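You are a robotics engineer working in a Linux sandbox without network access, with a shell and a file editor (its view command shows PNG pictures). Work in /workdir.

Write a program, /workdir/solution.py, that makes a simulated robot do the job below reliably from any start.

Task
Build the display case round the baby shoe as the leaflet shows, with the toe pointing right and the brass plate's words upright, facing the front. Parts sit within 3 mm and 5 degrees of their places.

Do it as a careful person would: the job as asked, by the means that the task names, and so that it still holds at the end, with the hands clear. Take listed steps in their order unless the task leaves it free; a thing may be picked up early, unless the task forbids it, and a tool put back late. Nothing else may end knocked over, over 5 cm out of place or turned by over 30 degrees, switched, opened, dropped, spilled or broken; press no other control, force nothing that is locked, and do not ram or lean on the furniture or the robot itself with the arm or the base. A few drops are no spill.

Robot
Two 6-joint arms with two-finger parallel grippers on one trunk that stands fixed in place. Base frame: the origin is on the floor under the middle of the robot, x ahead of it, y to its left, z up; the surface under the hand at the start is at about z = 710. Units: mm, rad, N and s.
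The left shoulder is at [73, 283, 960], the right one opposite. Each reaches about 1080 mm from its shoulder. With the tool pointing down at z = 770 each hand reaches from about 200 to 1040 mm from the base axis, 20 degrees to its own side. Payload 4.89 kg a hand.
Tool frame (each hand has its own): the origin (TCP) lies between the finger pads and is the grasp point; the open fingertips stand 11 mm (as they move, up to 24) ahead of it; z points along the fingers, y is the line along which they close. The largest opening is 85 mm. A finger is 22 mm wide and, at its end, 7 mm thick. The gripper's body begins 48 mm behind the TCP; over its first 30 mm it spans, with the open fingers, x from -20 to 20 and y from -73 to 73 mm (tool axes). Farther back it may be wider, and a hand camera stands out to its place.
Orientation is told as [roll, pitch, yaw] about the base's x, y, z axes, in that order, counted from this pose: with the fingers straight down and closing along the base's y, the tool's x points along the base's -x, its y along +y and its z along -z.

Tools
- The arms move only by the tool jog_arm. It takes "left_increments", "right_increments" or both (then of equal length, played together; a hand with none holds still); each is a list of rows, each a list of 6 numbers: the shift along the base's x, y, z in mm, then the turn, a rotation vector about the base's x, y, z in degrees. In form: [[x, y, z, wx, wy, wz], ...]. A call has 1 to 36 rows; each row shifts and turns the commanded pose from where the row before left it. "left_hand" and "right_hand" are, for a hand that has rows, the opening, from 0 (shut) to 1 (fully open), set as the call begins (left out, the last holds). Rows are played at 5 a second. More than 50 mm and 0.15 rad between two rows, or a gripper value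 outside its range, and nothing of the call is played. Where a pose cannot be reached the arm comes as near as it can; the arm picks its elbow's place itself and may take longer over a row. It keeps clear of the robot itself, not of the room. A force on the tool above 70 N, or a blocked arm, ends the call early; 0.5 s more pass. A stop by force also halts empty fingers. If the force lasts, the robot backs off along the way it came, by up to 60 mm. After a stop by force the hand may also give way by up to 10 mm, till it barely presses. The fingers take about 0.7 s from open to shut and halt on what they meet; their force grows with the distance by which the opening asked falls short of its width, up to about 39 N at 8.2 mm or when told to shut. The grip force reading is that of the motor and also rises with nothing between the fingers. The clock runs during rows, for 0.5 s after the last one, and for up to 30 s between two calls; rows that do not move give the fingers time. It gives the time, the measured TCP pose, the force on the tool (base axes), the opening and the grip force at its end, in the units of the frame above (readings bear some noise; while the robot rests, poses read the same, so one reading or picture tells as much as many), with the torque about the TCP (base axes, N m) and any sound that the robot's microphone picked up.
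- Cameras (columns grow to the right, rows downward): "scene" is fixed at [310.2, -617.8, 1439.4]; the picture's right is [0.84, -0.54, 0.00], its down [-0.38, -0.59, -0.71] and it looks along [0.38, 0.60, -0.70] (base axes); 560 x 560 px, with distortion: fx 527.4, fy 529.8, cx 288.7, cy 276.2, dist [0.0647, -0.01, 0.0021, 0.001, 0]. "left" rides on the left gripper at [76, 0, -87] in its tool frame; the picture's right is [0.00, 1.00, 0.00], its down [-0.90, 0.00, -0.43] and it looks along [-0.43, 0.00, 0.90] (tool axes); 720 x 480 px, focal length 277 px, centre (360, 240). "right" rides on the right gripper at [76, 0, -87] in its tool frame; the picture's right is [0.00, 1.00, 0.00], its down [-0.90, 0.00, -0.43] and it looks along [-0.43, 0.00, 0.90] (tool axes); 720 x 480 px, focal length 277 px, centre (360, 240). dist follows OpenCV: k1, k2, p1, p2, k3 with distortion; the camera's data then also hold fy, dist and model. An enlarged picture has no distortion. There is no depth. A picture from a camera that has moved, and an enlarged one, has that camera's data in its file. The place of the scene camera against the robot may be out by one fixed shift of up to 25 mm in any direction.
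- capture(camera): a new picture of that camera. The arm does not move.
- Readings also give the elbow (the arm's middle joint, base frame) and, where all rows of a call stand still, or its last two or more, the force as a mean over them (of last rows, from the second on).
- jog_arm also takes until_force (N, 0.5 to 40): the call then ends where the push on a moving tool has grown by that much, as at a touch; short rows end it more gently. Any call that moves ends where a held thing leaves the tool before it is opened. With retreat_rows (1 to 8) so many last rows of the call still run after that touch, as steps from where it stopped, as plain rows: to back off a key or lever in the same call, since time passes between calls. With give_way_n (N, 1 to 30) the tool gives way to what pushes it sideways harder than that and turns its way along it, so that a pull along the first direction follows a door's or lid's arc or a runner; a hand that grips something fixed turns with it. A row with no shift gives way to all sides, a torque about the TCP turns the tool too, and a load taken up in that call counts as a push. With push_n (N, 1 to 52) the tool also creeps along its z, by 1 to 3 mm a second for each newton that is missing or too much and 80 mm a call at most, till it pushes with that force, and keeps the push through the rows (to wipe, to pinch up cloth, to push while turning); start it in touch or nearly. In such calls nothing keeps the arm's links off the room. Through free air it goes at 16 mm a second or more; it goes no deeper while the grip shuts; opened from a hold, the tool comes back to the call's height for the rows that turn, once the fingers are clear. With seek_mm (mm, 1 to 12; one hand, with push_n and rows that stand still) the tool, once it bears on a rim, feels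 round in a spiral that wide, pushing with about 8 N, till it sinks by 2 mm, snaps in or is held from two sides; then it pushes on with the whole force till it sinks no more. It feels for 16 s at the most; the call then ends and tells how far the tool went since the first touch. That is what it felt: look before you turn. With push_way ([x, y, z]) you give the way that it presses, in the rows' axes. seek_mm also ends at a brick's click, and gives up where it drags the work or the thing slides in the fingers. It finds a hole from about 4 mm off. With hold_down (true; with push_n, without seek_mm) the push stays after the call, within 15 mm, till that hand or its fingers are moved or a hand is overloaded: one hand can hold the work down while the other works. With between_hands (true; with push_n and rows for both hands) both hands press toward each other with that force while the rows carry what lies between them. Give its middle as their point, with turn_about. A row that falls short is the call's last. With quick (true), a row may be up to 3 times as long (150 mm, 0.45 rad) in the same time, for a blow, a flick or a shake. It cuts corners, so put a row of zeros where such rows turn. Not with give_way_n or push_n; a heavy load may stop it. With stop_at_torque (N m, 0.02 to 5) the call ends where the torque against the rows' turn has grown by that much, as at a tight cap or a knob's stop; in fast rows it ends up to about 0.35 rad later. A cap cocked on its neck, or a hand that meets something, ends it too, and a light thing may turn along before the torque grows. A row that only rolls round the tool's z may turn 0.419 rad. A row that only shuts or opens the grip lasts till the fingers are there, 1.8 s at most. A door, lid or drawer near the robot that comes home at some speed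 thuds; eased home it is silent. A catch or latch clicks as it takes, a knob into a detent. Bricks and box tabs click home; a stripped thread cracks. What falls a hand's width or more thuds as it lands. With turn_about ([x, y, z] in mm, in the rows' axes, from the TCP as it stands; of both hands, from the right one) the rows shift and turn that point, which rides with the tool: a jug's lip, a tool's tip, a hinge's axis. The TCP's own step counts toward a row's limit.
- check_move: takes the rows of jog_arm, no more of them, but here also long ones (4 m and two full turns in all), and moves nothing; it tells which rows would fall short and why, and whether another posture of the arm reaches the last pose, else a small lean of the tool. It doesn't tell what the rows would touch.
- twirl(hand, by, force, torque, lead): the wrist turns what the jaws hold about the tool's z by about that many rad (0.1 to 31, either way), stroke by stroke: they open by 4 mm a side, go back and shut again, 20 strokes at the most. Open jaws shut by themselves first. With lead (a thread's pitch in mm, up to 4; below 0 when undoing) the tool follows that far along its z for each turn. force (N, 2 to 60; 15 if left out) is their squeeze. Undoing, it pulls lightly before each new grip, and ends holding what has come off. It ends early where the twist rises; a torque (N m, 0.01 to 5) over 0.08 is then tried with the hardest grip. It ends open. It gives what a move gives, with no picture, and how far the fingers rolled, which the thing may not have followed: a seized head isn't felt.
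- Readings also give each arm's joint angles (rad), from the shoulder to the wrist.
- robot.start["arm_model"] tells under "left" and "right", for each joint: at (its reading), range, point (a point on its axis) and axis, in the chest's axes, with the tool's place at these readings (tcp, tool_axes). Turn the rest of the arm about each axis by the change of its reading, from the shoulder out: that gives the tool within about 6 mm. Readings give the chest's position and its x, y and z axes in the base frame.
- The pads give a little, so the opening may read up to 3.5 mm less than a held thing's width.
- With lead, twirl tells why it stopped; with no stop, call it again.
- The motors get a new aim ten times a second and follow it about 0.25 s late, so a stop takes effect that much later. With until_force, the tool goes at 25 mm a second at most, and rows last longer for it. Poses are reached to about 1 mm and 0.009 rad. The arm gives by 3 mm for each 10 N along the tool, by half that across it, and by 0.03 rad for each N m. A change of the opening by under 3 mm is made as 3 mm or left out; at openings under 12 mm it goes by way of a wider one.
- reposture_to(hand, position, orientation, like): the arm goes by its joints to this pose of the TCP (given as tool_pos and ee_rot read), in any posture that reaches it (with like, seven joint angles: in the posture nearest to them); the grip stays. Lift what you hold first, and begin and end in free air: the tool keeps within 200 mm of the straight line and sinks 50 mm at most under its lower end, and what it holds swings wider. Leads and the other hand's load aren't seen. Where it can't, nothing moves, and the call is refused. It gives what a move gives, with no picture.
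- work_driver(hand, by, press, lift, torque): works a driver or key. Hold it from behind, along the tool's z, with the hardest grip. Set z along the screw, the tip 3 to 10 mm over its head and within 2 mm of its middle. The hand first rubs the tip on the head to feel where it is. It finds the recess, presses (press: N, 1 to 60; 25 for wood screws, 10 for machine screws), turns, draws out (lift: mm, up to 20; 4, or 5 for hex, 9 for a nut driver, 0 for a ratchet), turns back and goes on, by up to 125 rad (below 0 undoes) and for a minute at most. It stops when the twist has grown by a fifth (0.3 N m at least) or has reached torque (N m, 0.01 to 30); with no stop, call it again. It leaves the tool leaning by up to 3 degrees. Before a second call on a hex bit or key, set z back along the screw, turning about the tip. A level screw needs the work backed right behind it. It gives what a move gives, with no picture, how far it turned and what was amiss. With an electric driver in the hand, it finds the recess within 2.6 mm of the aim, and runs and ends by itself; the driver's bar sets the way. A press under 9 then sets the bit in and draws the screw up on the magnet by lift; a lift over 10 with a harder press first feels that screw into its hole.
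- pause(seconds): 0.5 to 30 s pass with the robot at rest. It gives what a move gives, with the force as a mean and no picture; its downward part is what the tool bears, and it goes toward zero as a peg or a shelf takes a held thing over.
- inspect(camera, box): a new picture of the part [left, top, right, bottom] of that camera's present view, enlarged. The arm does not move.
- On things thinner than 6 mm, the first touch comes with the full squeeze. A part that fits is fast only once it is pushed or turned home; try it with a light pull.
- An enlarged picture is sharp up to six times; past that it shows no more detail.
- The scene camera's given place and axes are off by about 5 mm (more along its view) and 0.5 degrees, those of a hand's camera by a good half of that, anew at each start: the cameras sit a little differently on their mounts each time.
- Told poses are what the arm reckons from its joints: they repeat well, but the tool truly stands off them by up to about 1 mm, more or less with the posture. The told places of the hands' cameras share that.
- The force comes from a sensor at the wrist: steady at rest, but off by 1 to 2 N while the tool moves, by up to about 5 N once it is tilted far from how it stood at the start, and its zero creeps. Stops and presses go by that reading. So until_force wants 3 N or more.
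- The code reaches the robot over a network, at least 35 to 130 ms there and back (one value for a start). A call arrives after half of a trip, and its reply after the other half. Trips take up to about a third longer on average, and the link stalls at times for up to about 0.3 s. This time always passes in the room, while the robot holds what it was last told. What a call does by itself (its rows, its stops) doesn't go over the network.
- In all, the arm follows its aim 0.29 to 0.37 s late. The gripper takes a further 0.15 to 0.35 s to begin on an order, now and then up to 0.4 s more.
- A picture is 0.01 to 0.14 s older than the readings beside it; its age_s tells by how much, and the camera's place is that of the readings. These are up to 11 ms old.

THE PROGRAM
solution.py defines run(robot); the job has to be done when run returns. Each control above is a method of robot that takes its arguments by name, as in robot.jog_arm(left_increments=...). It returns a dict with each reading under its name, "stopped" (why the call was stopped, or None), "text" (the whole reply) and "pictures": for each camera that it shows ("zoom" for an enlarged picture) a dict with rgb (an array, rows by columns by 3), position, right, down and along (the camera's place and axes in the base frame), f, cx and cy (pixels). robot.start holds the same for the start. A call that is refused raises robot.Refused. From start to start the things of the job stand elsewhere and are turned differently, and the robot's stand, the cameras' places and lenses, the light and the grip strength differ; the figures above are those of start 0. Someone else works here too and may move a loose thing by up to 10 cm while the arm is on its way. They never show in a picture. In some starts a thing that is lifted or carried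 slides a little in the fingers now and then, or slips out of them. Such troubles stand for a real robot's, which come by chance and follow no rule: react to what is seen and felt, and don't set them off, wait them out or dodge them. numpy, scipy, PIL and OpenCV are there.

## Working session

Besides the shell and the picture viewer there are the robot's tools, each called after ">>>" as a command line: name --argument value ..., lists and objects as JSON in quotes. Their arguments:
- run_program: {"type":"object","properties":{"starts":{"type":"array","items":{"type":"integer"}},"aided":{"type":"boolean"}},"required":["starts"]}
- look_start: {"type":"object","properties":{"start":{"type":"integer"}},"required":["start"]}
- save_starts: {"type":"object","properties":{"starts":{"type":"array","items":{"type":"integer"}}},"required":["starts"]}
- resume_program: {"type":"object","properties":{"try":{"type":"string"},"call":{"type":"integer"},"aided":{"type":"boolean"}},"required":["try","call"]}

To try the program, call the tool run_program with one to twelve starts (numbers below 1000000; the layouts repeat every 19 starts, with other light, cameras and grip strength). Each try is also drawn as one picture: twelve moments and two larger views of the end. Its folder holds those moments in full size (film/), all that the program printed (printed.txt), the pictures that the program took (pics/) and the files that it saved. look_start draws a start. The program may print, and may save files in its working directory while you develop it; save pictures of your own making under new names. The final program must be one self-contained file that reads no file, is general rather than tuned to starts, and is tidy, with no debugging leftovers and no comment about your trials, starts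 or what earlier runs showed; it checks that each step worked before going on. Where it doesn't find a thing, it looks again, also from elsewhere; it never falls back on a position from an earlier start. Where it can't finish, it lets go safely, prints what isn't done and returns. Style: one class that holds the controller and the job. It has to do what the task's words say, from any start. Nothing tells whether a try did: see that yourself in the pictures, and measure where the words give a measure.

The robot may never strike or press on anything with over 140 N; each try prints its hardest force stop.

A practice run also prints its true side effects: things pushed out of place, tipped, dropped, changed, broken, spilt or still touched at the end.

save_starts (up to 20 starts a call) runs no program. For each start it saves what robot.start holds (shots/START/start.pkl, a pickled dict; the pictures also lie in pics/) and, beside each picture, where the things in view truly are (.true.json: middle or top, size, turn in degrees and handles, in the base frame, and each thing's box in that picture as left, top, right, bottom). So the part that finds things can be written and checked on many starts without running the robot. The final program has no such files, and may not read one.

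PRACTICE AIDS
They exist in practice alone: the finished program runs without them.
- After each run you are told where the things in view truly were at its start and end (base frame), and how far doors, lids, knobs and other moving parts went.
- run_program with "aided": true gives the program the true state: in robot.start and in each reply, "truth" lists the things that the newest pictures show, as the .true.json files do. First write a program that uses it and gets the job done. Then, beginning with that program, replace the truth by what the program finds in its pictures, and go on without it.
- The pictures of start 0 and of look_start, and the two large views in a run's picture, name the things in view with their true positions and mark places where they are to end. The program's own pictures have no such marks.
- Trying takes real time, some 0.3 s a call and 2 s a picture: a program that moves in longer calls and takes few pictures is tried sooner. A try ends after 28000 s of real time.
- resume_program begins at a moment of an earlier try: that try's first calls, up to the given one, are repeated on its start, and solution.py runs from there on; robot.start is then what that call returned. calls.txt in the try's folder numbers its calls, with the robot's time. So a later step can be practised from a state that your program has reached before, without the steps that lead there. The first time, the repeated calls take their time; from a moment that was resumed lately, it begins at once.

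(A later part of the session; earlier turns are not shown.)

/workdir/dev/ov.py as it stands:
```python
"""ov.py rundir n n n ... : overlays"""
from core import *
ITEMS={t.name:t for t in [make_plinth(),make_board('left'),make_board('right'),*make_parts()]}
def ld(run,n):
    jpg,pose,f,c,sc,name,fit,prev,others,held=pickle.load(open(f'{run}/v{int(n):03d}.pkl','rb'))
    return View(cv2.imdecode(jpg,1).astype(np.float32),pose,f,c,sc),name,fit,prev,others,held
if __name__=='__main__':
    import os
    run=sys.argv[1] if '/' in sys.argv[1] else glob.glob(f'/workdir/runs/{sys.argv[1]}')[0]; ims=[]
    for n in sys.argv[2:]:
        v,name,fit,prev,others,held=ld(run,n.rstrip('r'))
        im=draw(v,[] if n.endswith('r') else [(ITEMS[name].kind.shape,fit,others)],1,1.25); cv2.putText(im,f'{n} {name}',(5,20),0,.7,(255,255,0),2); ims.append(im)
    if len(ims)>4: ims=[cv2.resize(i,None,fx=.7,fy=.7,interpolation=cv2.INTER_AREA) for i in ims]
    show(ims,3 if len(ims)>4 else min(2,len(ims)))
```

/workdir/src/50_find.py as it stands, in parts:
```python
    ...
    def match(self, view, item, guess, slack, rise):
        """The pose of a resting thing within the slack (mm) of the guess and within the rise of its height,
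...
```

```bash
cd /workdir; cat > dev/slips.py <<'E'
import re,glob,collections,numpy as np,sys
d=collections.defaultdict(list); ev=collections.defaultdict(list)
for f in sorted(glob.glob(f'runs/{sys.argv[1]}_*/log.txt')):
    run=f.split('/')[1].replace('start',''); ctx=''; part=''; z=None
    for l in open(f):
        if l.startswith('> '):
            ctx=l.split()[1]
            if ctx in('install','rescue'): part=' '.join(l.split()[2:-1]); mode=ctx[0]
        m=re.match(r'\s+c(\d+) t=\d+ \w d=.* at \[(\S+) (\S+) (\S+) \| y\S+ t(\S+)\]',l)
        if m:
            c=m[1]; z=float(m[4]); t=float(m[5])
            if 'left the tool' in l: ev[run].append((int(c),f'OUT {mode} {part} z{z:.0f}'))
        m=re.match(r'\s+#(\d+) (ok|BAD)\s+(.*?) s=([\d.]+) n=(\d+) p=\S+ \[(\S+) (\S+) (\S+) \| y\S+ t(\S+)\]',l)
        if m and ctx=='line_up' and m[3]==part:
            d['post' if 'post' in part else part,round(t/5)].append((float(m[8])-z,run,int(c),part,m[9])); ctx=''
for k,v in d.items():
    med=np.median([x[0] for x in v])
    for x in v:
        if abs(x[0]-med)>2.8 or float(x[4])>4: ev[x[1]].append((x[2],f'slide {x[3]} {x[0]-med:.0f} t{x[4]}'))
for r in sorted(ev): print(r,'; '.join(f'c{c} {s}' for c,s in sorted(ev[r])))
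E
python dev/slips.py '03[3478]'
```

```text
033_250 c160 slide brass plate 28 t0.2; c191 slide baby shoe 35 t3.1; c231 slide back right post 25 t0.3; c254 slide back left post 26 t0.6; c262 slide back left post 11 t0.3; c290 slide front right post 25 t0.1; c313 slide front left post 27 t0.7; c341 slide long pane 116 t0.6; c377 slide back panel 118 t0.2; c411 slide right pane 115 t0.1; c445 slide left pane 116 t0.4; c493 slide lid 114 t1.9; c590 slide lid 112 t0.1
033_251 c147 slide brass plate 27 t0.3; c177 OUT i baby shoe z791
033_252 c160 slide brass plate 27 t0.5; c189 slide baby shoe 36 t3.2; c227 slide back right post 24 t0.1; c250 slide back left post 27 t0.4; c276 slide front right post 26 t0.5; c303 slide front left post 26 t0.5; c327 slide long pane 115 t0.2; c363 slide back panel 117 t0.7; c397 slide right pane 114 t0.2; c433 slide left pane 117 t0.2; c481 slide lid 109 t0.7
033_253 c147 slide brass plate 24 t0.7; c174 slide baby shoe 37 t2.8; c212 slide back right post 25 t0.2; c235 slide back left post 27 t0.3; c258 slide front right post 27 t0.3; c282 slide front left post 27 t0.5; c305 slide long pane 117 t0.7; c341 slide back panel 117 t0.6; c377 slide right pane 112 t0.2; c411 slide left pane 117 t0.4; c460 slide lid 110 t0.7
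033_254 c156 slide brass plate 27 t0.1; c185 slide baby shoe 36 t2.2; c223 slide back right post 26 t0.2; c248 slide back left post 27 t0.6; c275 slide front right post 26 t0.4; c298 slide front left post 25 t0.1; c322 slide long pane 116 t0.2; c356 slide back panel 117 t0.5; c388 slide right pane 118 t0.2; c424 slide left pane 116 t0.5; c468 slide lid 112 t0.5
033_255 c138 slide felt pad -3 t0.4; c162 slide brass plate 24 t0.5; c190 OUT i baby shoe z748; c192 slide baby shoe 34 t1.7; c220 slide back right post 26 t0.5; c245 slide back left post 25 t0.3; c272 slide front right post 27 t0.4; c297 slide front left post 27 t0.2; c325 OUT i long pane z935; c400 slide back panel 117 t0.5; c810 slide back left post 11 t1.1
033_256 c165 slide brass plate 25 t0.2; c192 slide baby shoe 35 t3.5; c228 slide back right post 26 t0.6; c251 slide back left post 27 t0.3; c274 slide front right post 26 t0.1; c298 slide front left post 27 t0.2; c323 slide long pane 115 t0.4; c355 slide back panel 117 t0.5; c387 slide right pane 116 t0.3; c421 slide left pane 117 t0.7; c465 slide lid 112 t0.7
033_257 c136 slide felt pad 14 t2.7; c165 slide brass plate 24 t0.3; c192 slide baby shoe 35 t1.8; c222 slide back right post 25 t0.1; c246 slide back left post 26 t0.4; c269 slide front right post 26 t0.1; c292 slide front left post 25 t0.4; c316 slide long pane 118 t0.5; c376 slide back panel 116 t0.3; c408 slide right pane 117 t0.4; c442 slide left pane 116 t0.4; c490 slide lid 109 t0.8
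033_258 c59 OUT i felt pad z860; c121 slide felt pad 23 t1.1; c147 slide brass plate 25 t0.6; c178 slide baby shoe 36 t1.8; c208 slide back right post 39 t0.6; c308 OUT i baby shoe z804; c309 OUT i baby shoe z804; c399 slide back right post 26 t0.4; c427 slide back left post 24 t0.5; c452 slide front right post 26 t0.4; c475 slide front left post 26 t0.5; c502 slide long pane 117 t0.4; c535 OUT i back panel z852; c597 slide back panel 115 t0.2; c631 slide right pane 115 t0.6; c687 slide left pane 116 t0.3; c731 slide lid 110 t1.8
033_259 c158 slide brass plate 26 t0.5; c185 OUT i baby shoe z765; c258 slide baby shoe 35 t0.9; c287 OUT i back right post z857; c349 OUT r back right post z844; c454 slide back right post 24 t0.5; c482 slide back left post 26 t0.4; c511 OUT i front right post z842; c668 slide front right post 26 t0.8; c696 slide front left post 28 t0.3; c734 slide long pane 114 t0.6; c783 slide back panel 116 t0.2; c819 slide right pane 112 t0.3; c851 slide left pane 111 t1.4; c913 slide lid 110 t1.0
033_260 c161 slide felt pad -14 t0.2; c186 slide brass plate 22 t0.3; c217 slide baby shoe 34 t2.4; c253 slide back right post 26 t0.3; c278 slide back left post 27 t0.4; c303 slide front right post 27 t0.1; c331 slide front left post 27 t0.3; c358 slide long pane 116 t0.7; c390 slide back panel 59 t0.5; c426 slide right pane 119 t0.3; c458 slide left pane 115 t0.5; c502 slide lid 110 t0.6
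033_267 c133 slide brass plate 29 t0.3
034_301 c120 OUT i baby shoe z766; c268 OUT i front right post z859
034_302 c60 slide felt pad -4 t3.3; c113 OUT i baby shoe z829; c207 slide back right post -12 t0.1
034_304 c231 slide long pane -20 t4.5
034_305 c178 slide back left post -4 t0.2
034_306 c219 OUT i front left post z947; c342 slide back panel -3 t3.3
034_308 c202 slide back left post 11 t0.2
034_309 c100 slide brass plate -3 t0.5; c185 OUT i back left post z947; c276 slide front right post -12 t1.1; c469 OUT i lid z786
034_311 c123 OUT i baby shoe z820; c518 OUT i lid z834
037_324 c71 slide felt pad -4 t4.0; c334 slide right pane -12 t0.5
037_325 c299 slide right pane -5 t0.5
037_328 c121 OUT i baby shoe z749; c122 OUT i baby shoe z766
037_329 c108 OUT i baby shoe z749; c109 OUT i baby shoe z759
037_335 c232 slide front left post -6 t0.4; c397 slide left pane 5 t3.3
038_336 c289 slide back panel -59 t2.1
038_337 c157 OUT i felt pad z871; c308 slide back right post -9 t0.4; c366 slide front right post 11 t0.6; c477 slide right pane -6 t0.9; c584 OUT i left pane z851
038_338 c250 slide long pane -18 t0.9; c289 slide back panel -6 t4.3
038_339 c128 OUT i baby shoe z749
038_340 c83 slide brass plate -3 t0.3; c109 OUT i baby shoe z765; c317 slide front left post 13 t0.2; c344 slide long pane -3 t3.6; c561 OUT i front left post z935
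038_341 c83 slide brass plate -4 t0.2; c341 slide left pane -18 t0.2; c358 OUT i left pane z981; c484 slide left pane -5 t3.2
038_342 c59 OUT i felt pad z873; c128 slide felt pad 5 t1.3; c237 OUT i back left post z942; c411 slide long pane -13 t0.3; c479 slide right pane -9 t0.5
038_343 c70 OUT i felt pad z853; c185 OUT r felt pad z844; c319 OUT r felt pad z875; c505 OUT i front left post z855
038_346 c192 slide front right post -5 t0.4; c202 slide front right post 7 t0.4; c285 slide back panel -4 t3.5; c326 slide right pane 4 t0.8; c546 OUT i lid z842
038_347 c176 slide back left post 13 t0.2; c228 slide front left post 12 t0.3
```

```bash
cd /workdir; f=runs/038_start340/log.txt; n=$(grep -n "^!! c376" $f | cut -d: -f1); sed -n "$((n-62)),$((n))p" $f | grep -v "ok  plinth" | cut -c1-140
```

```text
  hover miss [ 0.53 -0.67  0.69]
    c316 t=597 l d=[  0.     0.   -17.19] at [696.7 12.7 838.5 | y-1.3 t25.3] F [0.0, 0.2, -0.3] w 18.0 STOP row 12 (left hand): touch
    c317 t=599 l d=[  0.     0.   -11.59] at [696.5 13.0 838.0 | y-1.3 t25.2] F [-0.2, 0.8, -0.9] w 18.0 STOP row 10 (left hand): touch
< insert False [-0.16 -0.09  7.59]
> line_up c318
  #94 ok  front left post s=0.98 n=200 p=0.51 [702.0 12.4 753.6 | y-1.3 t0.2] [  0.5  -0.6 -11.3  -0.5  -0.5   0.1]
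  guides l s=1.00 n=107 [ 0.03  0.    0.   -0.01]
> insert c321
    c322 t=604 l d=[ 0.19  0.62 -6.68] at [697.1 13.5 843.9 | y-1.3 t25.3] F [0.0, 0.3, -0.6] w 18.0 
    c324 t=607 l d=[-0.41  0.02 -4.48] at [697.1 13.7 843.9 | y-1.3 t25.3] F [0.2, 0.5, -0.7] w 18.0 
    c326 t=609 l d=[-0.41 -0.18 -4.18] at [695.7 13.5 843.8 | y-1.3 t25.3] F [0.1, 0.7, -0.6] w 18.0 
  hover miss [-0.89 -0.02  0.18]
    c327 t=614 l d=[  0.     0.   -16.68] at [695.7 13.2 830.6 | y-1.3 t25.3] F [0.1, 0.3, 0.1] w 18.0 STOP row 22 (left hand): touch
< insert True [-0.89 -0.32 -0.02]
    c328 t=616 l d=[0. 0. 0.] at [695.7 13.2 830.6 | y-1.3 t25.3] F [-0.3, 0.3, -0.2] w 31.9 left_hand=0.38 
> check left front left post c330
  #97 ok  front left post s=0.95 n=278 p=0.91 [701.5 13.4 734.2 | y-1.2 t0.2] [-0.7  0.3  0.4  0.1 -0.1  0.3]
< check front left post [-0.67  0.26  0.43  0.08 -0.07  0.33]
> install long pane c333
    c335 t=628 l d=[0. 0. 0.] at [793.9 265.3 892.6 | y-92.0 t25.1] F [1.8, -0.5, -0.5] w 17.2 left_hand=0.20 
  #98 ok  long pane s=1.00 n=194 p=0.50 [792.7 230.6 718.0 | y-1.9 t0.1] [-0.2  0.3 -0.3 -0.1  0.2 -0. ]
    c337 t=631 l d=[ -0.02   0.56 -37.41] at [793.7 266.7 854.7 | y-92.0 t25.1] F [1.9, 0.0, -0.2] w 17.2 
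  #99 ok  long pane s=1.00 n=194 p=0.50 [792.8 230.3 718.0 | y-1.9 t0.1] [ 0.1 -0.2 -0.  -0.1 -0.   0. ]
    c339 t=632 l d=[ 0.21 -0.99  0.44] at [793.5 265.1 855.1 | y-92.0 t25.1] F [2.0, 0.4, -0.8] w 17.2 
    c340 t=636 l d=[  0.41   0.61 -39.96] at [793.6 265.0 814.9 | y-92.0 t25.1] F [2.2, -0.7, -0.6] w 17.2 
    c341 t=638 l d=[0. 0. 0.] at [793.6 265.0 814.8 | y-92.0 t25.1] F [1.8, -0.4, -0.5] w 2.9 left_hand=0.00 
    c342 t=640 l d=[ 0.  0. 18.] at [793.6 265.2 832.9 | y-92.0 t25.1] F [2.4, -0.3, -2.1] w 2.9 
    c344 t=647 l d=[  0.15  -0.28 -11.43] at [700.5 -40.1 950.2 | y-91.9 t24.9] F [2.1, 0.3, -1.0] w 2.9 
> line_up c344
  guides r s=0.97 n=289 [-0.13 -0.26  0.01  0.35]
  guides l s=0.96 n=201 [-0.18  0.06  0.    0.24]
  #102 ok  long pane s=0.99 n=446 p=0.50 [699.9 -69.8 850.0 | y-1.7 t3.6] [ 0.3  4.7 -3.3  3.5 -0.3  0.1]
    c351 t=659 l d=[-0.22  1.5  -2.01] at [700.6 -38.8 948.5 | y-91.2 t28.3] F [2.2, -0.4, -1.4] w 2.9 
    c352 t=660 l d=[-0.3  -0.05 -2.19] at [700.6 -38.9 946.6 | y-91.2 t28.3] F [2.5, -0.5, -1.2] w 2.9 
  guides r s=0.97 n=287 [-0.36 -0.48  0.01  0.31]
  guides l s=0.95 n=198 [-0.17  0.17  0.    0.23]
  #105 ok  long pane s=0.98 n=447 p=0.50 [700.0 -74.6 848.2 | y-1.1 t0.2] [ 0.5 -0.1 -0.2  0.1 -0.1  0.1]
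> insert c358
    c359 t=672 l d=[-0.19  1.84 -9.61] at [700.6 -36.8 936.7 | y-91.0 t30.1] F [2.4, -0.6, -1.2] w 2.9 
    c361 t=675 l d=[ 0.26 -0.83 -4.01] at [700.4 -38.3 936.2 | y-91.1 t30.1] F [2.3, 0.1, -1.5] w 2.9 
    c363 t=677 l d=[ 0.08  0.77 -2.81] at [700.5 -36.7 937.8 | y-91.0 t30.1] F [2.3, -0.5, -1.6] w 2.9 
  hover miss [-0.08  0.73  0.71]
    c364 t=680 l d=[ 0.   0.  -6.5] at [700.7 -37.0 931.9 | y-91.1 t30.1] F [2.4, -0.2, -0.9] w 2.9 
    c365 t=682 l d=[0.06 2.8  0.  ] at [700.8 -34.5 931.6 | y-91.1 t30.1] F [2.6, -0.4, -1.3] w 2.9 
    c366 t=684 l d=[ 0.  0. -6.] at [700.6 -34.9 925.5 | y-91.1 t30.1] F [2.4, -0.6, -0.9] w 2.9 
    c367 t=686 l d=[-0.26 -3.73 -3.93] at [700.7 -38.0 921.7 | y-91.5 t28.6] F [2.4, -0.1, -1.6] w 2.9 
    c368 t=688 l d=[  0.   0. -10.] at [700.5 -37.5 911.9 | y-91.5 t28.6] F [2.3, -0.3, -1.1] w 2.9 
    c369 t=693 l d=[  0.     0.   -65.44] at [700.1 -38.9 857.3 | y-91.5 t29.0] F [2.0, -3.5, -1.1] w 2.9 STOP row 20 (left hand): touch
< insert False [ 0.56 -1.25 25.09]
> line_up c370
  guides r s=0.78 n=266 [ 0.46 -0.23 -0.   -0.17]
  guides l s=0.56 n=209 [0.03 0.78 0.   0.17]
! line_up: the place of the long pane is not in order
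! install: the place of the long pane is not in order
!! c376 the place of the long pane is not in order
```

```bash
cd /workdir; f=runs/038_start340/log.txt; n=$(grep -n "^!! c376" $f | cut -d: -f1); sed -n "$((n-7)),$((n+95))p" $f | grep -E "#|^[<>!]|STOP|SOUND|hone" | cut -c1-140; python dev/ov.py runs/038_start340 103r 106r
```

```text
> line_up c370
  #106 ok  plinth s=0.97 n=522 p=0.40 [748.9 -75.8 734.0 | y-1.7 t0.1] [-0.7  0.2 -0.2 -0.   0.  -0.2]
  #107 ok  plinth s=0.97 n=533 p=0.94 [749.3 -75.9 734.3 | y-1.6 t0.1] [ 0.5 -0.1  0.3  0.   0.   0.1]
! line_up: the place of the long pane is not in order
! install: the place of the long pane is not in order
!! c376 the place of the long pane is not in order
> empty_hand c376
> set_down c377
> measure_askew c380
mea    hone s=0.866 n=411 p=0.50 [791.4 234.5 758.8 | y-3.6 t4.2]
mea    hone s=0.861 n=425 p=0.50 [788.0 228.1 761.8 | y-3.3 t5.0]
    c388 t=739 l d=[  0.     0.   -57.54] at [795.6 266.6 835.1 | y-90.7 t32.9] F [2.6, -0.8, -0.5] w 2.9 STOP row 17 (left hand): touch
    c391 t=743 l d=[  0.     0.   -42.32] at [793.8 266.1 836.0 | y-90.7 t32.2] F [2.8, -0.5, -0.5] w 2.9 STOP row 6 (left hand): touch
    c396 t=751 l d=[  0.     0.   -43.58] at [796.2 266.5 835.4 | y-90.7 t32.6] F [2.8, -0.8, -0.7] w 2.9 STOP row 7 (left hand): touch
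    c399 t=756 l d=[  0.     0.   -42.43] at [793.4 266.7 834.8 | y-90.7 t32.5] F [2.7, -0.6, -0.5] w 2.9 STOP row 7 (left hand): touch
    c402 t=761 l d=[  0.     0.   -42.64] at [797.4 267.0 835.0 | y-90.3 t32.8] F [2.7, -1.1, -0.8] w 2.9 STOP row 6 (left hand): touch
    c409 t=771 l d=[  0.     0.   -41.89] at [792.8 266.7 835.3 | y-91.0 t32.3] F [2.3, -0.6, -0.5] w 2.9 STOP row 5 (left hand): touch
    c416 t=781 l d=[  0.     0.   -40.75] at [797.7 266.0 835.3 | y-91.0 t32.6] F [2.5, -0.7, 0.3] w 2.9 STOP row 6 (left hand): touch
    c421 t=788 l d=[  0.     0.   -41.29] at [798.2 266.6 835.3 | y-91.1 t32.7] F [3.0, -0.8, -0.7] w 2.9 STOP row 6 (left hand): touch
    c428 t=799 l d=[  0.     0.   -42.63] at [791.7 267.3 835.4 | y-90.3 t32.6] F [2.8, -0.5, -1.1] w 2.9 STOP row 7 (left hand): touch
    c433 t=806 l d=[  0.     0.   -41.74] at [790.1 266.9 835.8 | y-90.5 t32.3] F [2.8, -0.6, -0.2] w 2.9 STOP row 6 (left hand): touch
    c440 t=817 l d=[  0.     0.   -42.64] at [798.9 265.6 835.2 | y-90.6 t32.6] F [2.9, -1.0, -0.9] w 2.9 STOP row 7 (left hand): touch
    c445 t=825 l d=[  0.     0.   -42.55] at [793.5 266.4 835.5 | y-90.4 t32.4] F [2.1, -0.7, -0.1] w 2.9 STOP row 7 (left hand): touch
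> find long pane c448
> locate long pane c448
  round #108 6 views c461
> follow_loose c461
fol    hone s=0.996 n=1350 p=0.59 [842.8 228.2 717.9 | y-1.9 t0.1]
fol    hone s=0.969 n=1281 p=0.50 [740.4 151.4 717.9 | y-1.8 t0.3]
fol    hone s=0.984 n=1282 p=0.50 [744.3 271.5 718.0 | y-1.9 t0.2]
<ge    hone s=0.950 n=1795 p=0.50 [793.7 229.7 718.2 | y178.1 t5.8]
<ge    hone s=0.691 n=1761 p=0.50 [802.9 229.6 719.5 | y178.1 t11.2]
<ge    hone s=0.953 n=1795 p=0.50 [793.7 229.7 718.2 | y-1.9 t5.8]
  round #109 6 views c474
loc    hone s=0.951 n=1792 p=0.50 [793.7 229.6 718.2 | y-1.9 t5.8]
< locate True [793.7 229.6 718.2 | y-1.9 t5.8] fitted=False
> review right board c474
  #110 ok  right board s=0.99 n=93 p=0.66 [687.4 -354.4 718.3 | y2.1 t0.2] [-0.   0.2  0.1 -0.1 -0.  -0. ]
  #111 ok  lid s=0.99 n=248 p=0.60 [766.8 -351.7 723.6 | y2.0 t0.3] [-0.2 -0.1  0.1  0.   0.1 -0. ]
> review left board c479
  #112 ok  left board s=0.93 n=132 p=0.91 [717.1 212.1 717.9 | y-1.9 t0.2] [ 0.1 -0.3  0.2  0.1 -0.   0. ]
  #113 ok  long pane s=1.00 n=266 p=0.50 [793.4 229.9 719.5 | y-1.8 t6.1] [-0.3  0.6  1.   0.  -0.2  0.1]
  #114 ok  back panel s=1.00 n=197 p=0.82 [843.0 228.2 718.0 | y-1.8 t0.2] [ 0.2  0.3 -0.3 -0.1 -0.1  0.1]
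  #115 ok  right pane s=0.96 n=223 p=0.50 [740.5 151.8 718.3 | y-2.0 t0.2] [-0.   0.7  0.2 -0.4 -0.1 -0.1]
  #116 ok  left pane s=0.90 n=226 p=0.50 [744.4 271.9 718.0 | y-1.9 t0.2] [ 0.1  0.6 -0.3  0.  -0.1 -0. ]
> review plinth c487
  #117 ok  plinth s=0.99 n=626 p=0.44 [749.1 -75.9 733.9 | y-1.6 t0.1] [-0.2 -0.  -0.3  0.   0.1 -0.1]
  #118 ok  felt pad s=0.83 n=124 p=0.79 [746.5 -77.3 735.0 | y-1.6 t2.4] [-3.1 -1.5  1.9  0.1 -0.   0.1]
  #119 ok  brass plate s=0.96 n=78 p=0.52 [671.1 -73.1 732.1 | y-1.4 t0.2] [ 0.   0.1 -0.4  0.   0.  -0. ]
  #120 ok  baby shoe s=0.99 n=155 p=0.61 [749.9 -76.0 752.0 | y-2.6 t0.1] [ 0.1  0.   0.  -0.  -0.   0.1]
  #121 ok  back right post s=0.99 n=284 p=0.70 [796.8 -165.2 733.7 | y-1.8 t0.1] [-0.  -0.1  0.2 -0.1 -0.   0. ]
  #122 ok  back left post s=0.99 n=271 p=0.60 [801.7 10.3 733.7 | y-1.6 t0.1] [ 0.2 -0.1 -0.2 -0.1 -0.  -0.1]
  #123 ok  front right post s=0.94 n=289 p=0.61 [696.6 -162.5 734.6 | y-0.9 t0.1] [-0.1  0.4  0.2 -0.1 -0.   0.7]
  #124 BAD front left post s=0.39 n=291 p=0.73 [700.5 17.3 735.0 | y-10.5 t0.2] [-0.5  3.6  0.4 -0.  -0.1 -9.1]
> find felt pad c498
```

View /workdir/dev/a.png

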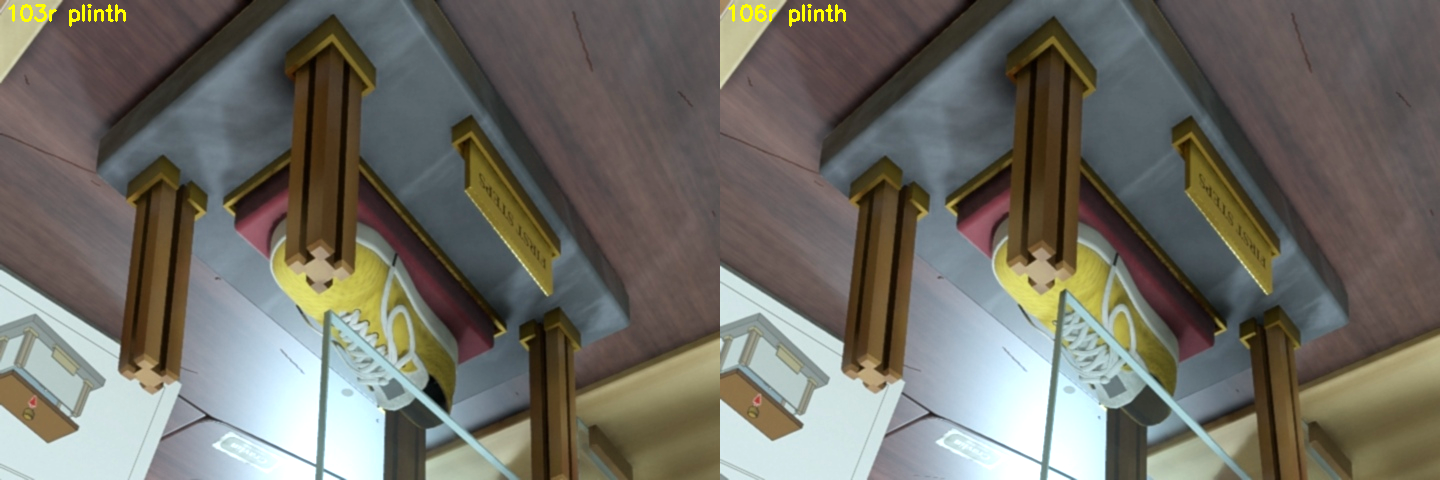

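```bash
cd /workdir; f=runs/038_start340/log.txt; n=$(grep -n "^> find felt pad c498" $f | cut -d: -f1); tail -n +$n $f | grep -E "BAD|^(< (loc|plan|ins)|> (loc|resc|inst)|!!)|STOP|SOUND|^loc|guides" | cut -c1-200 | head -60
```

```text
> locate felt pad c498
loc    hone s=0.894 n=821 p=0.54 [748.9 -76.3 751.2 | y-1.5 t178.6]
< locate True [749.3 -76.4 733.2 | y-1.5 t1.4] fitted=True
> locate front left post c524
loc    hone s=0.961 n=1673 p=0.72 [702.0 12.6 735.6 | y-1.5 t8.2]
loc    hone s=0.924 n=1602 p=0.72 [702.2 26.8 834.6 | y-1.6 t171.8]
< locate True [702.0 12.6 735.6 | y-1.5 t8.2] fitted=False
> install front left post c551
    c561 t=1076 l d=[ -0.56 -12.63  84.  ] at [696.7 16.8 935.0 | y-0.4 t25.1] F [0.3, 0.5, -0.6] w 0.0 STOP row 7 (left hand): the held thing left the tool
!! c561 the way of the front left post was cut short
> locate front left post c565
loc    hone s=0.966 n=1769 p=0.58 [784.5 -142.4 739.7 | y175.3 t17.0]
loc    hone s=0.930 n=1696 p=0.58 [765.3 -120.5 835.3 | y175.3 t163.0]
< locate True [784.5 -142.4 739.7 | y175.3 t17.0] fitted=False
  #140 BAD plinth s=0.44 n=746 p=0.35 [743.5 -73.1 728.9 | y-4.9 t0.1] [-5.6  2.7 -5.   0.  -0.  -3.3]
!! c608 the plinth is not where it should be
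  #141 BAD plinth s=0.47 n=802 p=0.48 [741.3 -72.5 734.2 | y-4.1 t0.1] [-7.9  3.2  0.2 -0.   0.  -2.4]
> rescue front left post c625
< plan_rescue right cost 3.1 rank 2.1 skew 0 hand [752.1 -117.9 839.6 | y3.1 t43.8] -> [599.5 154.0 824.9 | y27.9 t30.4] part [610.5 160.7 717.9 | y28.2 t0.5]
    c637 t=1240 r d=[  0.     0.   -61.98] at [598.5 153.7 824.5 | y28.0 t30.7] F [-0.2, -0.8, 0.2] w 18.0 STOP row 32 (right hand): touch
> locate front left post c640
loc    hone s=0.957 n=1896 p=0.80 [611.4 161.0 717.8 | y-151.7 t0.0]
loc    hone s=0.932 n=1819 p=0.80 [611.4 160.9 817.7 | y-151.7 t180.0]
< locate True [611.4 161.0 717.8 | y-151.7 t0.0] fitted=False
> install front left post c667
  guides l s=0.99 n=115 [ 0.04  0.03  0.   -0.05]
    c683 t=1354 l d=[  0.     0.   -16.86] at [694.0 42.1 830.3 | y-4.8 t25.1] F [-0.1, 0.3, 0.1] w 18.0 STOP row 21 (left hand): touch
< insert True [-0.29  0.13  0.26]
> install long pane c689
  guides r s=0.96 n=289 [ 0.14 -0.05 -0.   -0.06]
  guides l s=0.96 n=196 [ 0.14  0.18 -0.   -0.13]
    c714 t=1421 l d=[  0.     0.   -16.95] at [695.4 -10.8 831.8 | y-94.8 t25.1] F [1.9, -0.5, 1.2] w 2.9 STOP row 20 (left hand): touch
< insert True [ 0.27 -0.48  0.68]
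> install back panel c720
  guides r s=0.30 n=289 [ 0.94  0.32  0.   -0.03]
!! c734 the place of the back panel is not in order
    c746 t=1488 l d=[  0.     0.   -57.24] at [794.6 264.8 833.3 | y-92.2 t28.2] F [2.2, -0.1, 0.7] w 2.9 STOP row 18 (left hand): touch
    c753 t=1501 l d=[  0.     0.   -40.04] at [793.0 264.8 817.5 | y-92.2 t28.2] F [2.0, -0.8, 0.3] w 2.9 STOP row 17 (left hand): touch
> locate back panel c756
loc    hone s=0.969 n=1346 p=0.66 [792.6 228.8 718.0 | y-1.9 t0.1]
< locate True [792.6 228.8 718.0 | y-1.9 t0.1] fitted=False
  #178 BAD baby shoe s=0.30 n=156 p=0.53 [745.2 -54.4 753.4 | y-3.3 t0.1] [ 2.8 -3.3  0.  -0.  -0.   2.9]
  #179 BAD back right post s=0.09 n=290 p=0.07 [786.6 -141.4 735.7 | y-7.7 t0.1] [ 2.5  1.7  0.4 -0.   0.  -2.3]
  #180 BAD back left post s=0.32 n=282 p=0.69 [799.1 35.6 735.6 | y-4.0 t0.3] [-1.2  3.7  0.7 -0.1 -0.   1.3]
> locate baby shoe c805
loc    hone s=0.936 n=847 p=0.49 [747.4 -62.2 751.8 | y-10.4 t0.3]
< locate True [747.4 -62.2 751.8 | y-10.4 t0.3] fitted=False
> locate back right post c831
< locate False  fitted=False
> locate back right post c844
< locate False  fitted=False
> locate back right post c857
loc    hone s=0.938 n=1416 p=0.71 [799.4 32.7 734.8 | y85.4 t6.7]
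loc    hone s=0.897 n=1353 p=0.71 [800.4 44.3 834.1 | y85.4 t173.3]
< locate True [799.4 32.7 734.8 | y85.4 t6.7] fitted=False
> locate back left post c882
< locate False  fitted=False
> locate back left post c893
< locate False  fitted=False
> locate back left post c906
```

```bash
cd /workdir; f=runs/038_start342/log.txt; grep -E "BAD|felt pad|^!!|left the tool|^loc|^< locate" $f | cut -c1-170 | awk '!/^> locate/' | head -50
```

```text
  #19 ok  felt pad s=0.96 n=180 p=0.82 [585.7 250.1 717.9 | y1.0 t0.0] [-0.6  0.2  0.2 -0.  -0.  -0.1]
> install felt pad c49
  #28 ok  felt pad s=0.99 n=126 p=0.76 [586.0 250.5 717.7 | y0.6 t0.1] [ 0.3  0.4 -0.2  0.1  0.  -0.4]
  #29 ok  felt pad s=0.98 n=126 p=0.78 [586.1 250.5 718.0 | y0.8 t0.3] [ 0.   0.   0.3  0.1 -0.   0.2]
    c59 t=87 l d=[ 191.84 -250.9   111.  ] at [777.9 -24.8 872.9 | y-89.2 t0.1] F [-0.2, 0.0, -0.2] w 46.7 STOP row 24 (left hand): the held thing left the tool
! install: the way of the felt pad was cut short
!! c59 the way of the felt pad was cut short
> find felt pad c63
loc    hone s=0.907 n=1096 p=0.86 [777.7 -2.8 753.4 | y-179.6 t176.4]
< locate True [778.4 -3.7 735.4 | y-179.6 t3.6] fitted=False
  #46 ok  felt pad s=0.96 n=204 p=0.89 [777.7 -4.8 737.9 | y-179.2 t3.5] [ 0.6  1.2  2.4 -0.1  0.   0.3]
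> install felt pad c111
  #47 ok  felt pad s=0.94 n=155 p=0.90 [778.2 -5.5 740.8 | y-179.2 t3.5] [-0.5  0.8  2.8  0.  -0.   0.1]
  #48 ok  felt pad s=0.95 n=155 p=0.90 [778.3 -5.7 738.7 | y-179.3 t3.4] [-0.1  0.1 -2.  -0.1 -0.  -0.1]
  #49 ok  felt pad s=0.93 n=145 p=0.73 [776.9 0.1 757.0 | y-179.3 t0.4] [ 0.6 -5.  18.6 -2.9 -2.3  0. ]
  #51 ok  felt pad s=0.94 n=144 p=0.79 [777.8 0.1 742.9 | y-179.5 t1.3] [ -1.    0.1 -14.1  -0.9  -0.2  -0.2]
  #53 ok  felt pad s=0.94 n=144 p=0.82 [777.0 -1.1 752.8 | y-179.5 t0.3] [ 0.8  1.   9.9  1.1 -0.  -0. ]
> check right felt pad c144
  #56 ok  felt pad s=0.97 n=160 p=0.91 [776.6 -0.8 733.7 | y-179.4 t0.2] [ 0.7  0.3  0.3 -0.1  0.  -0. ]
< check felt pad [ 0.75  0.3   0.29 -0.11  0.01  0.01]
    c237 t=424 l d=[ 170.89 -168.77  111.  ] at [733.5 174.8 942.4 | y0.9 t24.8] F [1.0, 1.0, 1.3] w 0.0 STOP row 13 (left hand): the held thing left the tool
!! c237 the way of the back left post was cut short
loc    hone s=0.854 n=1810 p=0.79 [603.6 171.8 726.7 | y129.6 t89.9]
loc    hone s=0.864 n=1830 p=0.79 [698.8 202.1 726.8 | y117.2 t90.0]
< locate True [698.8 202.1 726.8 | y117.2 t90.0] fitted=False
  #92 ok  felt pad s=0.83 n=166 p=0.66 [777.2 -1.2 733.9 | y-179.3 t0.2] [-0.   0.4  0.7  0.   0.   0.1]
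loc    hone s=0.929 n=1899 p=0.80 [590.0 231.1 717.6 | y151.2 t0.2]
loc    hone s=0.901 n=1821 p=0.80 [589.7 231.1 817.5 | y151.2 t179.8]
< locate True [590.0 231.1 717.6 | y151.2 t0.2] fitted=False
  #145 ok  felt pad s=0.84 n=103 p=0.80 [775.3 -1.1 734.4 | y-179.7 t0.3] [ 1.8  0.1  0.4 -0.   0.  -0.4]
> find felt pad c547
< locate False  fitted=False
< locate False  fitted=False
< locate False  fitted=False
loc    hone s=0.678 n=847 p=0.32 [777.4 -0.2 734.7 | y-179.4 t2.1]
< locate False  fitted=False
loc    hone s=0.664 n=863 p=0.34 [777.9 -0.1 733.7 | y-179.7 t0.4]
< locate False  fitted=False
< locate False  fitted=False
< locate False  fitted=False
< locate False  fitted=False
< locate False  fitted=False
< locate False  fitted=False
< locate False  fitted=False
! find: the felt pad is nowhere to be seen
!! c723 the felt pad is nowhere to be seen
> find felt pad c723
< locate False  fitted=False
< locate False  fitted=False
< locate False  fitted=False
```

```bash
cd /workdir; f=runs/038_start342/log.txt; grep -B2 -A10 "#145 ok" $f | cut -c1-130; python dev/ov.py runs/038_start342 145
```

```text
    c537 t=1079 r d=[0. 0. 0.] at [747.7 -18.4 1044.9 | y30.7 t9.9] F [-0.1, -0.6, 0.3] w 85.1 right_hand=1.00 
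  #144 ok  plinth s=0.96 n=464 p=0.87 [777.8 -0.4 733.1 | y0.6 t0.2] [-0.7 -0.  -0.4  0.  -0.1 -0. ]
  #145 ok  felt pad s=0.84 n=103 p=0.80 [775.3 -1.1 734.4 | y-179.7 t0.3] [ 1.8  0.1  0.4 -0.   0.  -0.4]
  #146 ok  brass plate s=0.93 n=80 p=0.87 [700.0 -0.8 731.5 | y0.3 t0.2] [-0.   0.1 -0.1  0.   0.  -0. ]
  #147 ok  baby shoe s=0.99 n=143 p=0.88 [777.9 0.4 751.3 | y-0.1 t0.1] [ 0.1 -0.1  0.   0.   0.1 -0. ]
  #148 ok  back right post s=0.91 n=194 p=0.70 [828.3 -88.6 733.7 | y0.9 t0.2] [-0.8 -0.6  0.3 -0.1  0.  -0. ]
  #149 ok  back left post s=0.98 n=195 p=0.46 [827.1 87.7 733.2 | y1.0 t0.1] [ 0.1 -0.2  0.   0.1  0.1  0.1]
  #150 ok  front right post s=0.91 n=288 p=0.69 [728.2 -89.5 734.5 | y0.7 t0.1] [-0.4 -0.8  0.6  0.   0.1  0.1]
  #151 ok  front left post s=0.91 n=261 p=0.59 [726.3 86.5 733.7 | y0.4 t0.1] [-0.7 -0.6  0.4  0.   0.1 -0.5]
  #152 ok  long pane s=0.98 n=216 p=0.50 [727.5 -0.9 733.3 | y0.4 t0.1] [-0.6  0.   0.5 -0.   0.3  0.2]
  #153 ok  back panel s=0.99 n=163 p=0.88 [827.3 -1.0 733.6 | y0.3 t0.2] [-0.  -0.5  0.5 -0.   0.1 -0.1]
> find felt pad c547
> locate felt pad c547
```

View /workdir/dev/a.png

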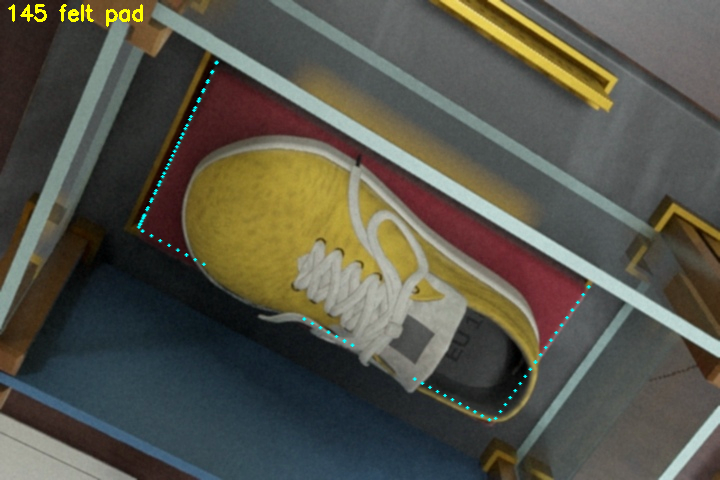

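```bash
cd /workdir; f=runs/038_start343/log.txt; grep -E "BAD|^!!|left the tool|^< locate|^< plan_resc" $f | cut -c1-200 | head -30; echo; f=runs/038_start337/log.txt; grep -E "BAD|^!!|left the tool|^< locate|^< plan_resc" $f | cut -c1-200 | head -8;  f=runs/038_start345/log.txt; grep -E "BAD|^!!|left the tool|^< locate|^< plan_resc" $f | cut -c1-200 | head -8
```

```text
    c70 t=112 l d=[  90.   -232.96  111.  ] at [720.2 260.5 853.0 | y-84.1 t0.4] F [-0.2, 0.0, -0.1] w 0.0 STOP row 5 (left hand): the held thing left the tool
!! c70 the way of the felt pad was cut short
< locate True [719.8 276.6 717.4 | y5.2 t1.6] fitted=False
  #51 BAD felt pad s=0.06 n=155 p=0.30 [716.3 274.6 719.6 | y1.8 t1.5] [-3.7 -2.2  0.  -0.1 -0.  -3. ]
!! c128 the felt pad is not where it should be
< locate True [730.8 328.3 717.6 | y5.0 t1.3] fitted=False
< plan_rescue NONE
< plan_rescue left cost 3.9 rank 2.7 skew 0 hand [725.3 382.7 742.2 | y-85.0 t1.3] -> [719.0 318.2 741.2 | y-83.8 t0.3] part [724.8 264.6 718.4 | y6.2 t0.3]
    c185 t=342 l d=[ -6.39 -64.5  111.  ] at [725.3 382.5 843.7 | y-85.0 t1.1] F [0.1, 0.3, -0.4] w 0.0 STOP row 5 (left hand): the held thing left the tool
!! c185 the way of the felt pad was cut short
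< locate True [730.1 335.3 717.4 | y5.7 t0.9] fitted=False
< plan_rescue NONE
< plan_rescue NONE
< plan_rescue NONE
< plan_rescue NONE
< plan_rescue left cost 2.8 rank 1.1 skew 0 hand [758.9 414.5 783.7 | y6.1 t44.9] -> [806.3 -273.6 783.3 | y-25.4 t45.1] part [820.0 -280.4 718.2 | y-25.6 t0.2]
< locate True [821.0 -280.1 717.9 | y-115.2 t0.1] fitted=False
< plan_rescue left cost 3.7 rank 2.3 skew 0 hand [724.8 381.6 745.1 | y-84.8 t30.1] -> [713.8 364.8 745.0 | y-83.9 t29.6] part [718.7 319.4 718.8 | y6.1 t0.4]
    c319 t=681 l d=[-11.3  -16.59 111.  ] at [716.1 368.4 875.0 | y-84.4 t29.5] F [-0.2, 1.3, -0.1] w 4.0 STOP row 8 (left hand): the held thing left the tool
!! c319 the way of the felt pad was cut short
< locate True [731.3 335.4 717.6 | y-174.3 t1.2] fitted=False
    c505 t=1066 r d=[-55.94 427.69 129.  ] at [795.1 -100.4 855.2 | y34.7 t25.0] F [0.6, 0.2, -1.3] w 0.0 STOP row 13 (right hand): the held thing left the tool
!! c505 the way of the front left post was cut short
< locate True [802.1 -76.7 718.9 | y-89.3 t89.9] fitted=False
< plan_rescue NONE
< plan_rescue NONE
< plan_rescue NONE
< plan_rescue NONE
< plan_rescue right cost 6.0 rank 4.9 skew 0 hand [887.9 -75.5 747.9 | y0.8 t0.1] -> [771.0 -158.4 755.1 | y109.5 t0.4] part [799.7 -239.7 727.3 | y-80.3 t90.4]
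!! c562 the front left post has something in the fingers' way

  #29 BAD felt pad s=0.23 n=126 p=0.41 [610.0 299.5 717.7 | y2.0 t0.2] [ 1.9 -2.3  0.1 -0.  -0.   0. ]
!! c54 the felt pad is not where it should be
< locate True [622.0 328.5 716.8 | y-177.8 t0.9] fitted=False
< plan_rescue NONE
< plan_rescue left cost 3.9 rank 2.7 skew 0 hand [623.8 274.7 740.8 | y-87.7 t0.9] -> [611.9 337.4 739.8 | y-87.9 t0.1] part [610.0 391.4 717.4 | y2.1 t0.1]
< locate True [609.2 391.2 717.1 | y2.0 t0.4] fitted=False
    c157 t=304 l d=[ 181.7  -347.45  111.  ] at [609.5 391.5 870.6 | y-87.9 t0.4] F [0.1, 0.1, 0.4] w 35.3 STOP row 6 (left hand): the held thing left the tool
!! c157 the way of the felt pad was cut short
  #32 BAD felt pad s=0.18 n=126 p=0.38 [702.8 188.6 718.0 | y-2.4 t0.1] [-0.8 -2.8  0.1 -0.   0.   0.3]
!! c67 the felt pad is not where it should be
< locate True [722.5 215.2 717.0 | y177.5 t1.4] fitted=False
```

```bash
cd /workdir; f=runs/038_start341/log.txt; n=$(grep -n "^!! c358" $f | cut -d: -f1); tail -n +$n $f | grep -E "BAD|^(< (loc|plan_rescue [lr]|ins)|> (resc|inst|find)|!!)|SOUND|guides|^mea|ok  left pane" | cut -c1-200 | head -50; n=$(grep -n "^!! c505" $f | cut -d: -f1); sed -n "$((n-19)),$((n-9))p" $f | cut -c1-140
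```

```text
!! c358 the way of the left pane was cut short
> find left pane c362
< locate True [821.7 124.4 738.3 | y88.4 t89.7] fitted=False
  #118 ok  left pane s=0.93 n=197 p=0.50 [821.1 124.3 737.8 | y88.3 t89.9] [-0.5 -0.2 -0.6  0.1 -0.1 -0.2]
> rescue left pane c408
< plan_rescue left cost 8.2 rank 5.7 skew 36 hand [814.1 128.7 746.3 | y-73.3 t53.7] -> [797.3 339.4 827.1 | y-92.0 t15.1] part [797.4 342.2 718.1 | y-2.0 t0.1]
mea    hone s=0.991 n=346 p=0.50 [798.3 343.4 761.8 | y-3.1 t1.2]
mea    hone s=0.966 n=323 p=0.50 [797.5 342.5 763.4 | y-3.0 t0.5]
> find left pane c437
< locate True [798.2 341.6 718.1 | y-2.0 t0.2] fitted=False
> install left pane c463
  #121 ok  left pane s=0.97 n=180 p=0.50 [798.3 342.5 718.2 | y-2.2 t0.1] [ 0.   0.8  0.1 -0.1  0.2 -0.2]
  #122 ok  left pane s=0.99 n=179 p=0.50 [798.3 342.4 718.3 | y-2.4 t0.2] [-0.  -0.1  0.1 -0.1  0.1 -0.2]
  guides r s=0.74 n=262 [-0.34 -0.18 -0.   -0.12]
  guides l s=0.88 n=231 [-0.49 -0.31  0.   -0.4 ]
  #125 ok  left pane s=0.97 n=378 p=0.50 [805.5 74.5 852.8 | y93.5 t0.3] [-0.2 -0.4 -0.6  0.1  0.  -0.5]
< insert False [  1.85   0.17 108.04]
  guides r s=0.73 n=262 [-0.26 -0.24  0.    0.05]
  guides l s=0.85 n=230 [-0.57 -0.36 -0.   -0.39]
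  #128 ok  left pane s=0.97 n=378 p=0.50 [806.4 75.0 843.5 | y93.2 t3.2] [ 0.5 -0.5  0.1 -0.1 -0.1  0.1]
  guides r s=0.70 n=261 [-0.41 -0.24  0.    0.  ]
  guides l s=0.90 n=240 [-0.29 -0.31  0.   -0.12]
  #131 ok  left pane s=0.96 n=381 p=0.50 [804.8 73.6 847.9 | y93.6 t0.3] [-0.2  0.5 -0.5  0.2  0.1  0. ]
< insert False [  1.7    0.13 107.39]
  guides r s=0.69 n=260 [-0.01 -0.27  0.    0.11]
!! c505 the place of the left pane is not in order
mea    hone s=0.975 n=357 p=0.50 [798.5 342.3 762.9 | y-2.0 t0.1]
mea    hone s=0.964 n=358 p=0.50 [798.5 342.3 762.9 | y-2.0 t0.1]
> find left pane c526
< locate True [798.0 340.9 717.9 | y178.0 t0.2] fitted=False
  #138 ok  left pane s=0.94 n=224 p=0.50 [798.2 341.4 718.3 | y178.1 t0.2] [-0.1 -0.5  0.4 -0.2  0.2  0.1]
  #142 BAD back right post s=0.39 n=218 p=0.36 [863.9 -98.4 734.1 | y0.3 t0.0] [-2.  -0.6 -0.3 -0.  -0.  -3.4]
  #143 BAD back left post s=0.43 n=228 p=0.31 [850.7 77.5 734.1 | y-0.4 t0.2] [-2.8  0.2  0.1 -0.1 -0.1 -2.1]
  #144 BAD front right post s=0.37 n=284 p=0.62 [763.5 -107.8 734.7 | y-4.6 t0.1] [-2.9 -2.9 -0.2  0.  -0.1 -8.5]
  #148 BAD right pane s=0.51 n=198 p=0.50 [814.2 -98.2 732.4 | y94.1 t0.3] [ 2.3  1.7 -1.   0.  -0.1 -0.2]
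> find back right post c575
< locate True [766.3 -104.1 734.3 | y-86.1 t3.0] fitted=False
> find back left post c599
< locate True [842.5 76.7 743.7 | y177.3 t0.3] fitted=False
> find front right post c622
< locate True [866.3 -97.4 734.3 | y-86.6 t3.5] fitted=False
> find back panel c647
< locate True [853.9 -10.7 738.5 | y8.8 t3.7] fitted=False
> find right pane c673
< locate True [816.2 -101.1 734.2 | y93.7 t3.0] fitted=True
> rescue right pane c699
< plan_rescue right cost 3.0 rank 1.8 skew 0 hand [814.4 -106.7 836.8 | y2.0 t30.1] -> [793.2 219.7 820.6 | y87.9 t30.2] part [793.2 222.2 717.8 | y178.0 t0.2]
mea    hone s=0.957 n=328 p=0.50 [793.5 224.4 762.4 | y177.8 t0.5]
mea    hone s=0.957 n=328 p=0.50 [793.5 224.4 762.4 | y177.8 t0.6]
> find right pane c721
  guides l s=0.85 n=230 [-0.57 -0.36 -0.   -0.39]
  #128 ok  left pane s=0.97 n=378 p=0.50 [806.4 75.0 843.5 | y93.2 t3.2] [ 0.5 -0.5  0.1 -0.1 -0.1  0.1]
    c492 t=989 l d=[ 3.95 -0.    5.31] at [793.6 74.5 945.4 | y4.0 t25.4] F [-1.7, -0.2, 0.4] w 2.7 
    c493 t=991 l d=[-0.21 -0.6   0.15] at [793.6 73.0 945.4 | y4.0 t25.4] F [-1.2, -0.2, 0.2] w 2.7 
  #129 ok  plinth s=0.92 n=192 p=0.76 [809.8 -12.6 733.7 | y3.7 t0.0] [-0.7  0.3 -0.4 -0.   0.  -0.1]
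  guides r s=0.70 n=261 [-0.41 -0.24  0.    0.  ]
  #130 ok  plinth s=0.95 n=369 p=0.76 [810.5 -12.9 734.3 | y3.8 t0.1] [ 0.7 -0.4  0.6 -0.  -0.   0.1]
  guides l s=0.90 n=240 [-0.29 -0.31  0.   -0.12]
  #131 ok  left pane s=0.96 n=381 p=0.50 [804.8 73.6 847.9 | y93.6 t0.3] [-0.2  0.5 -0.5  0.2  0.1  0. ]
> insert c499
    c500 t=1003 l d=[-3.98  0.39 -8.87] at [789.2 73.8 938.8 | y3.9 t28.8] F [-1.6, -0.7, 4.8] w 2.7 
```

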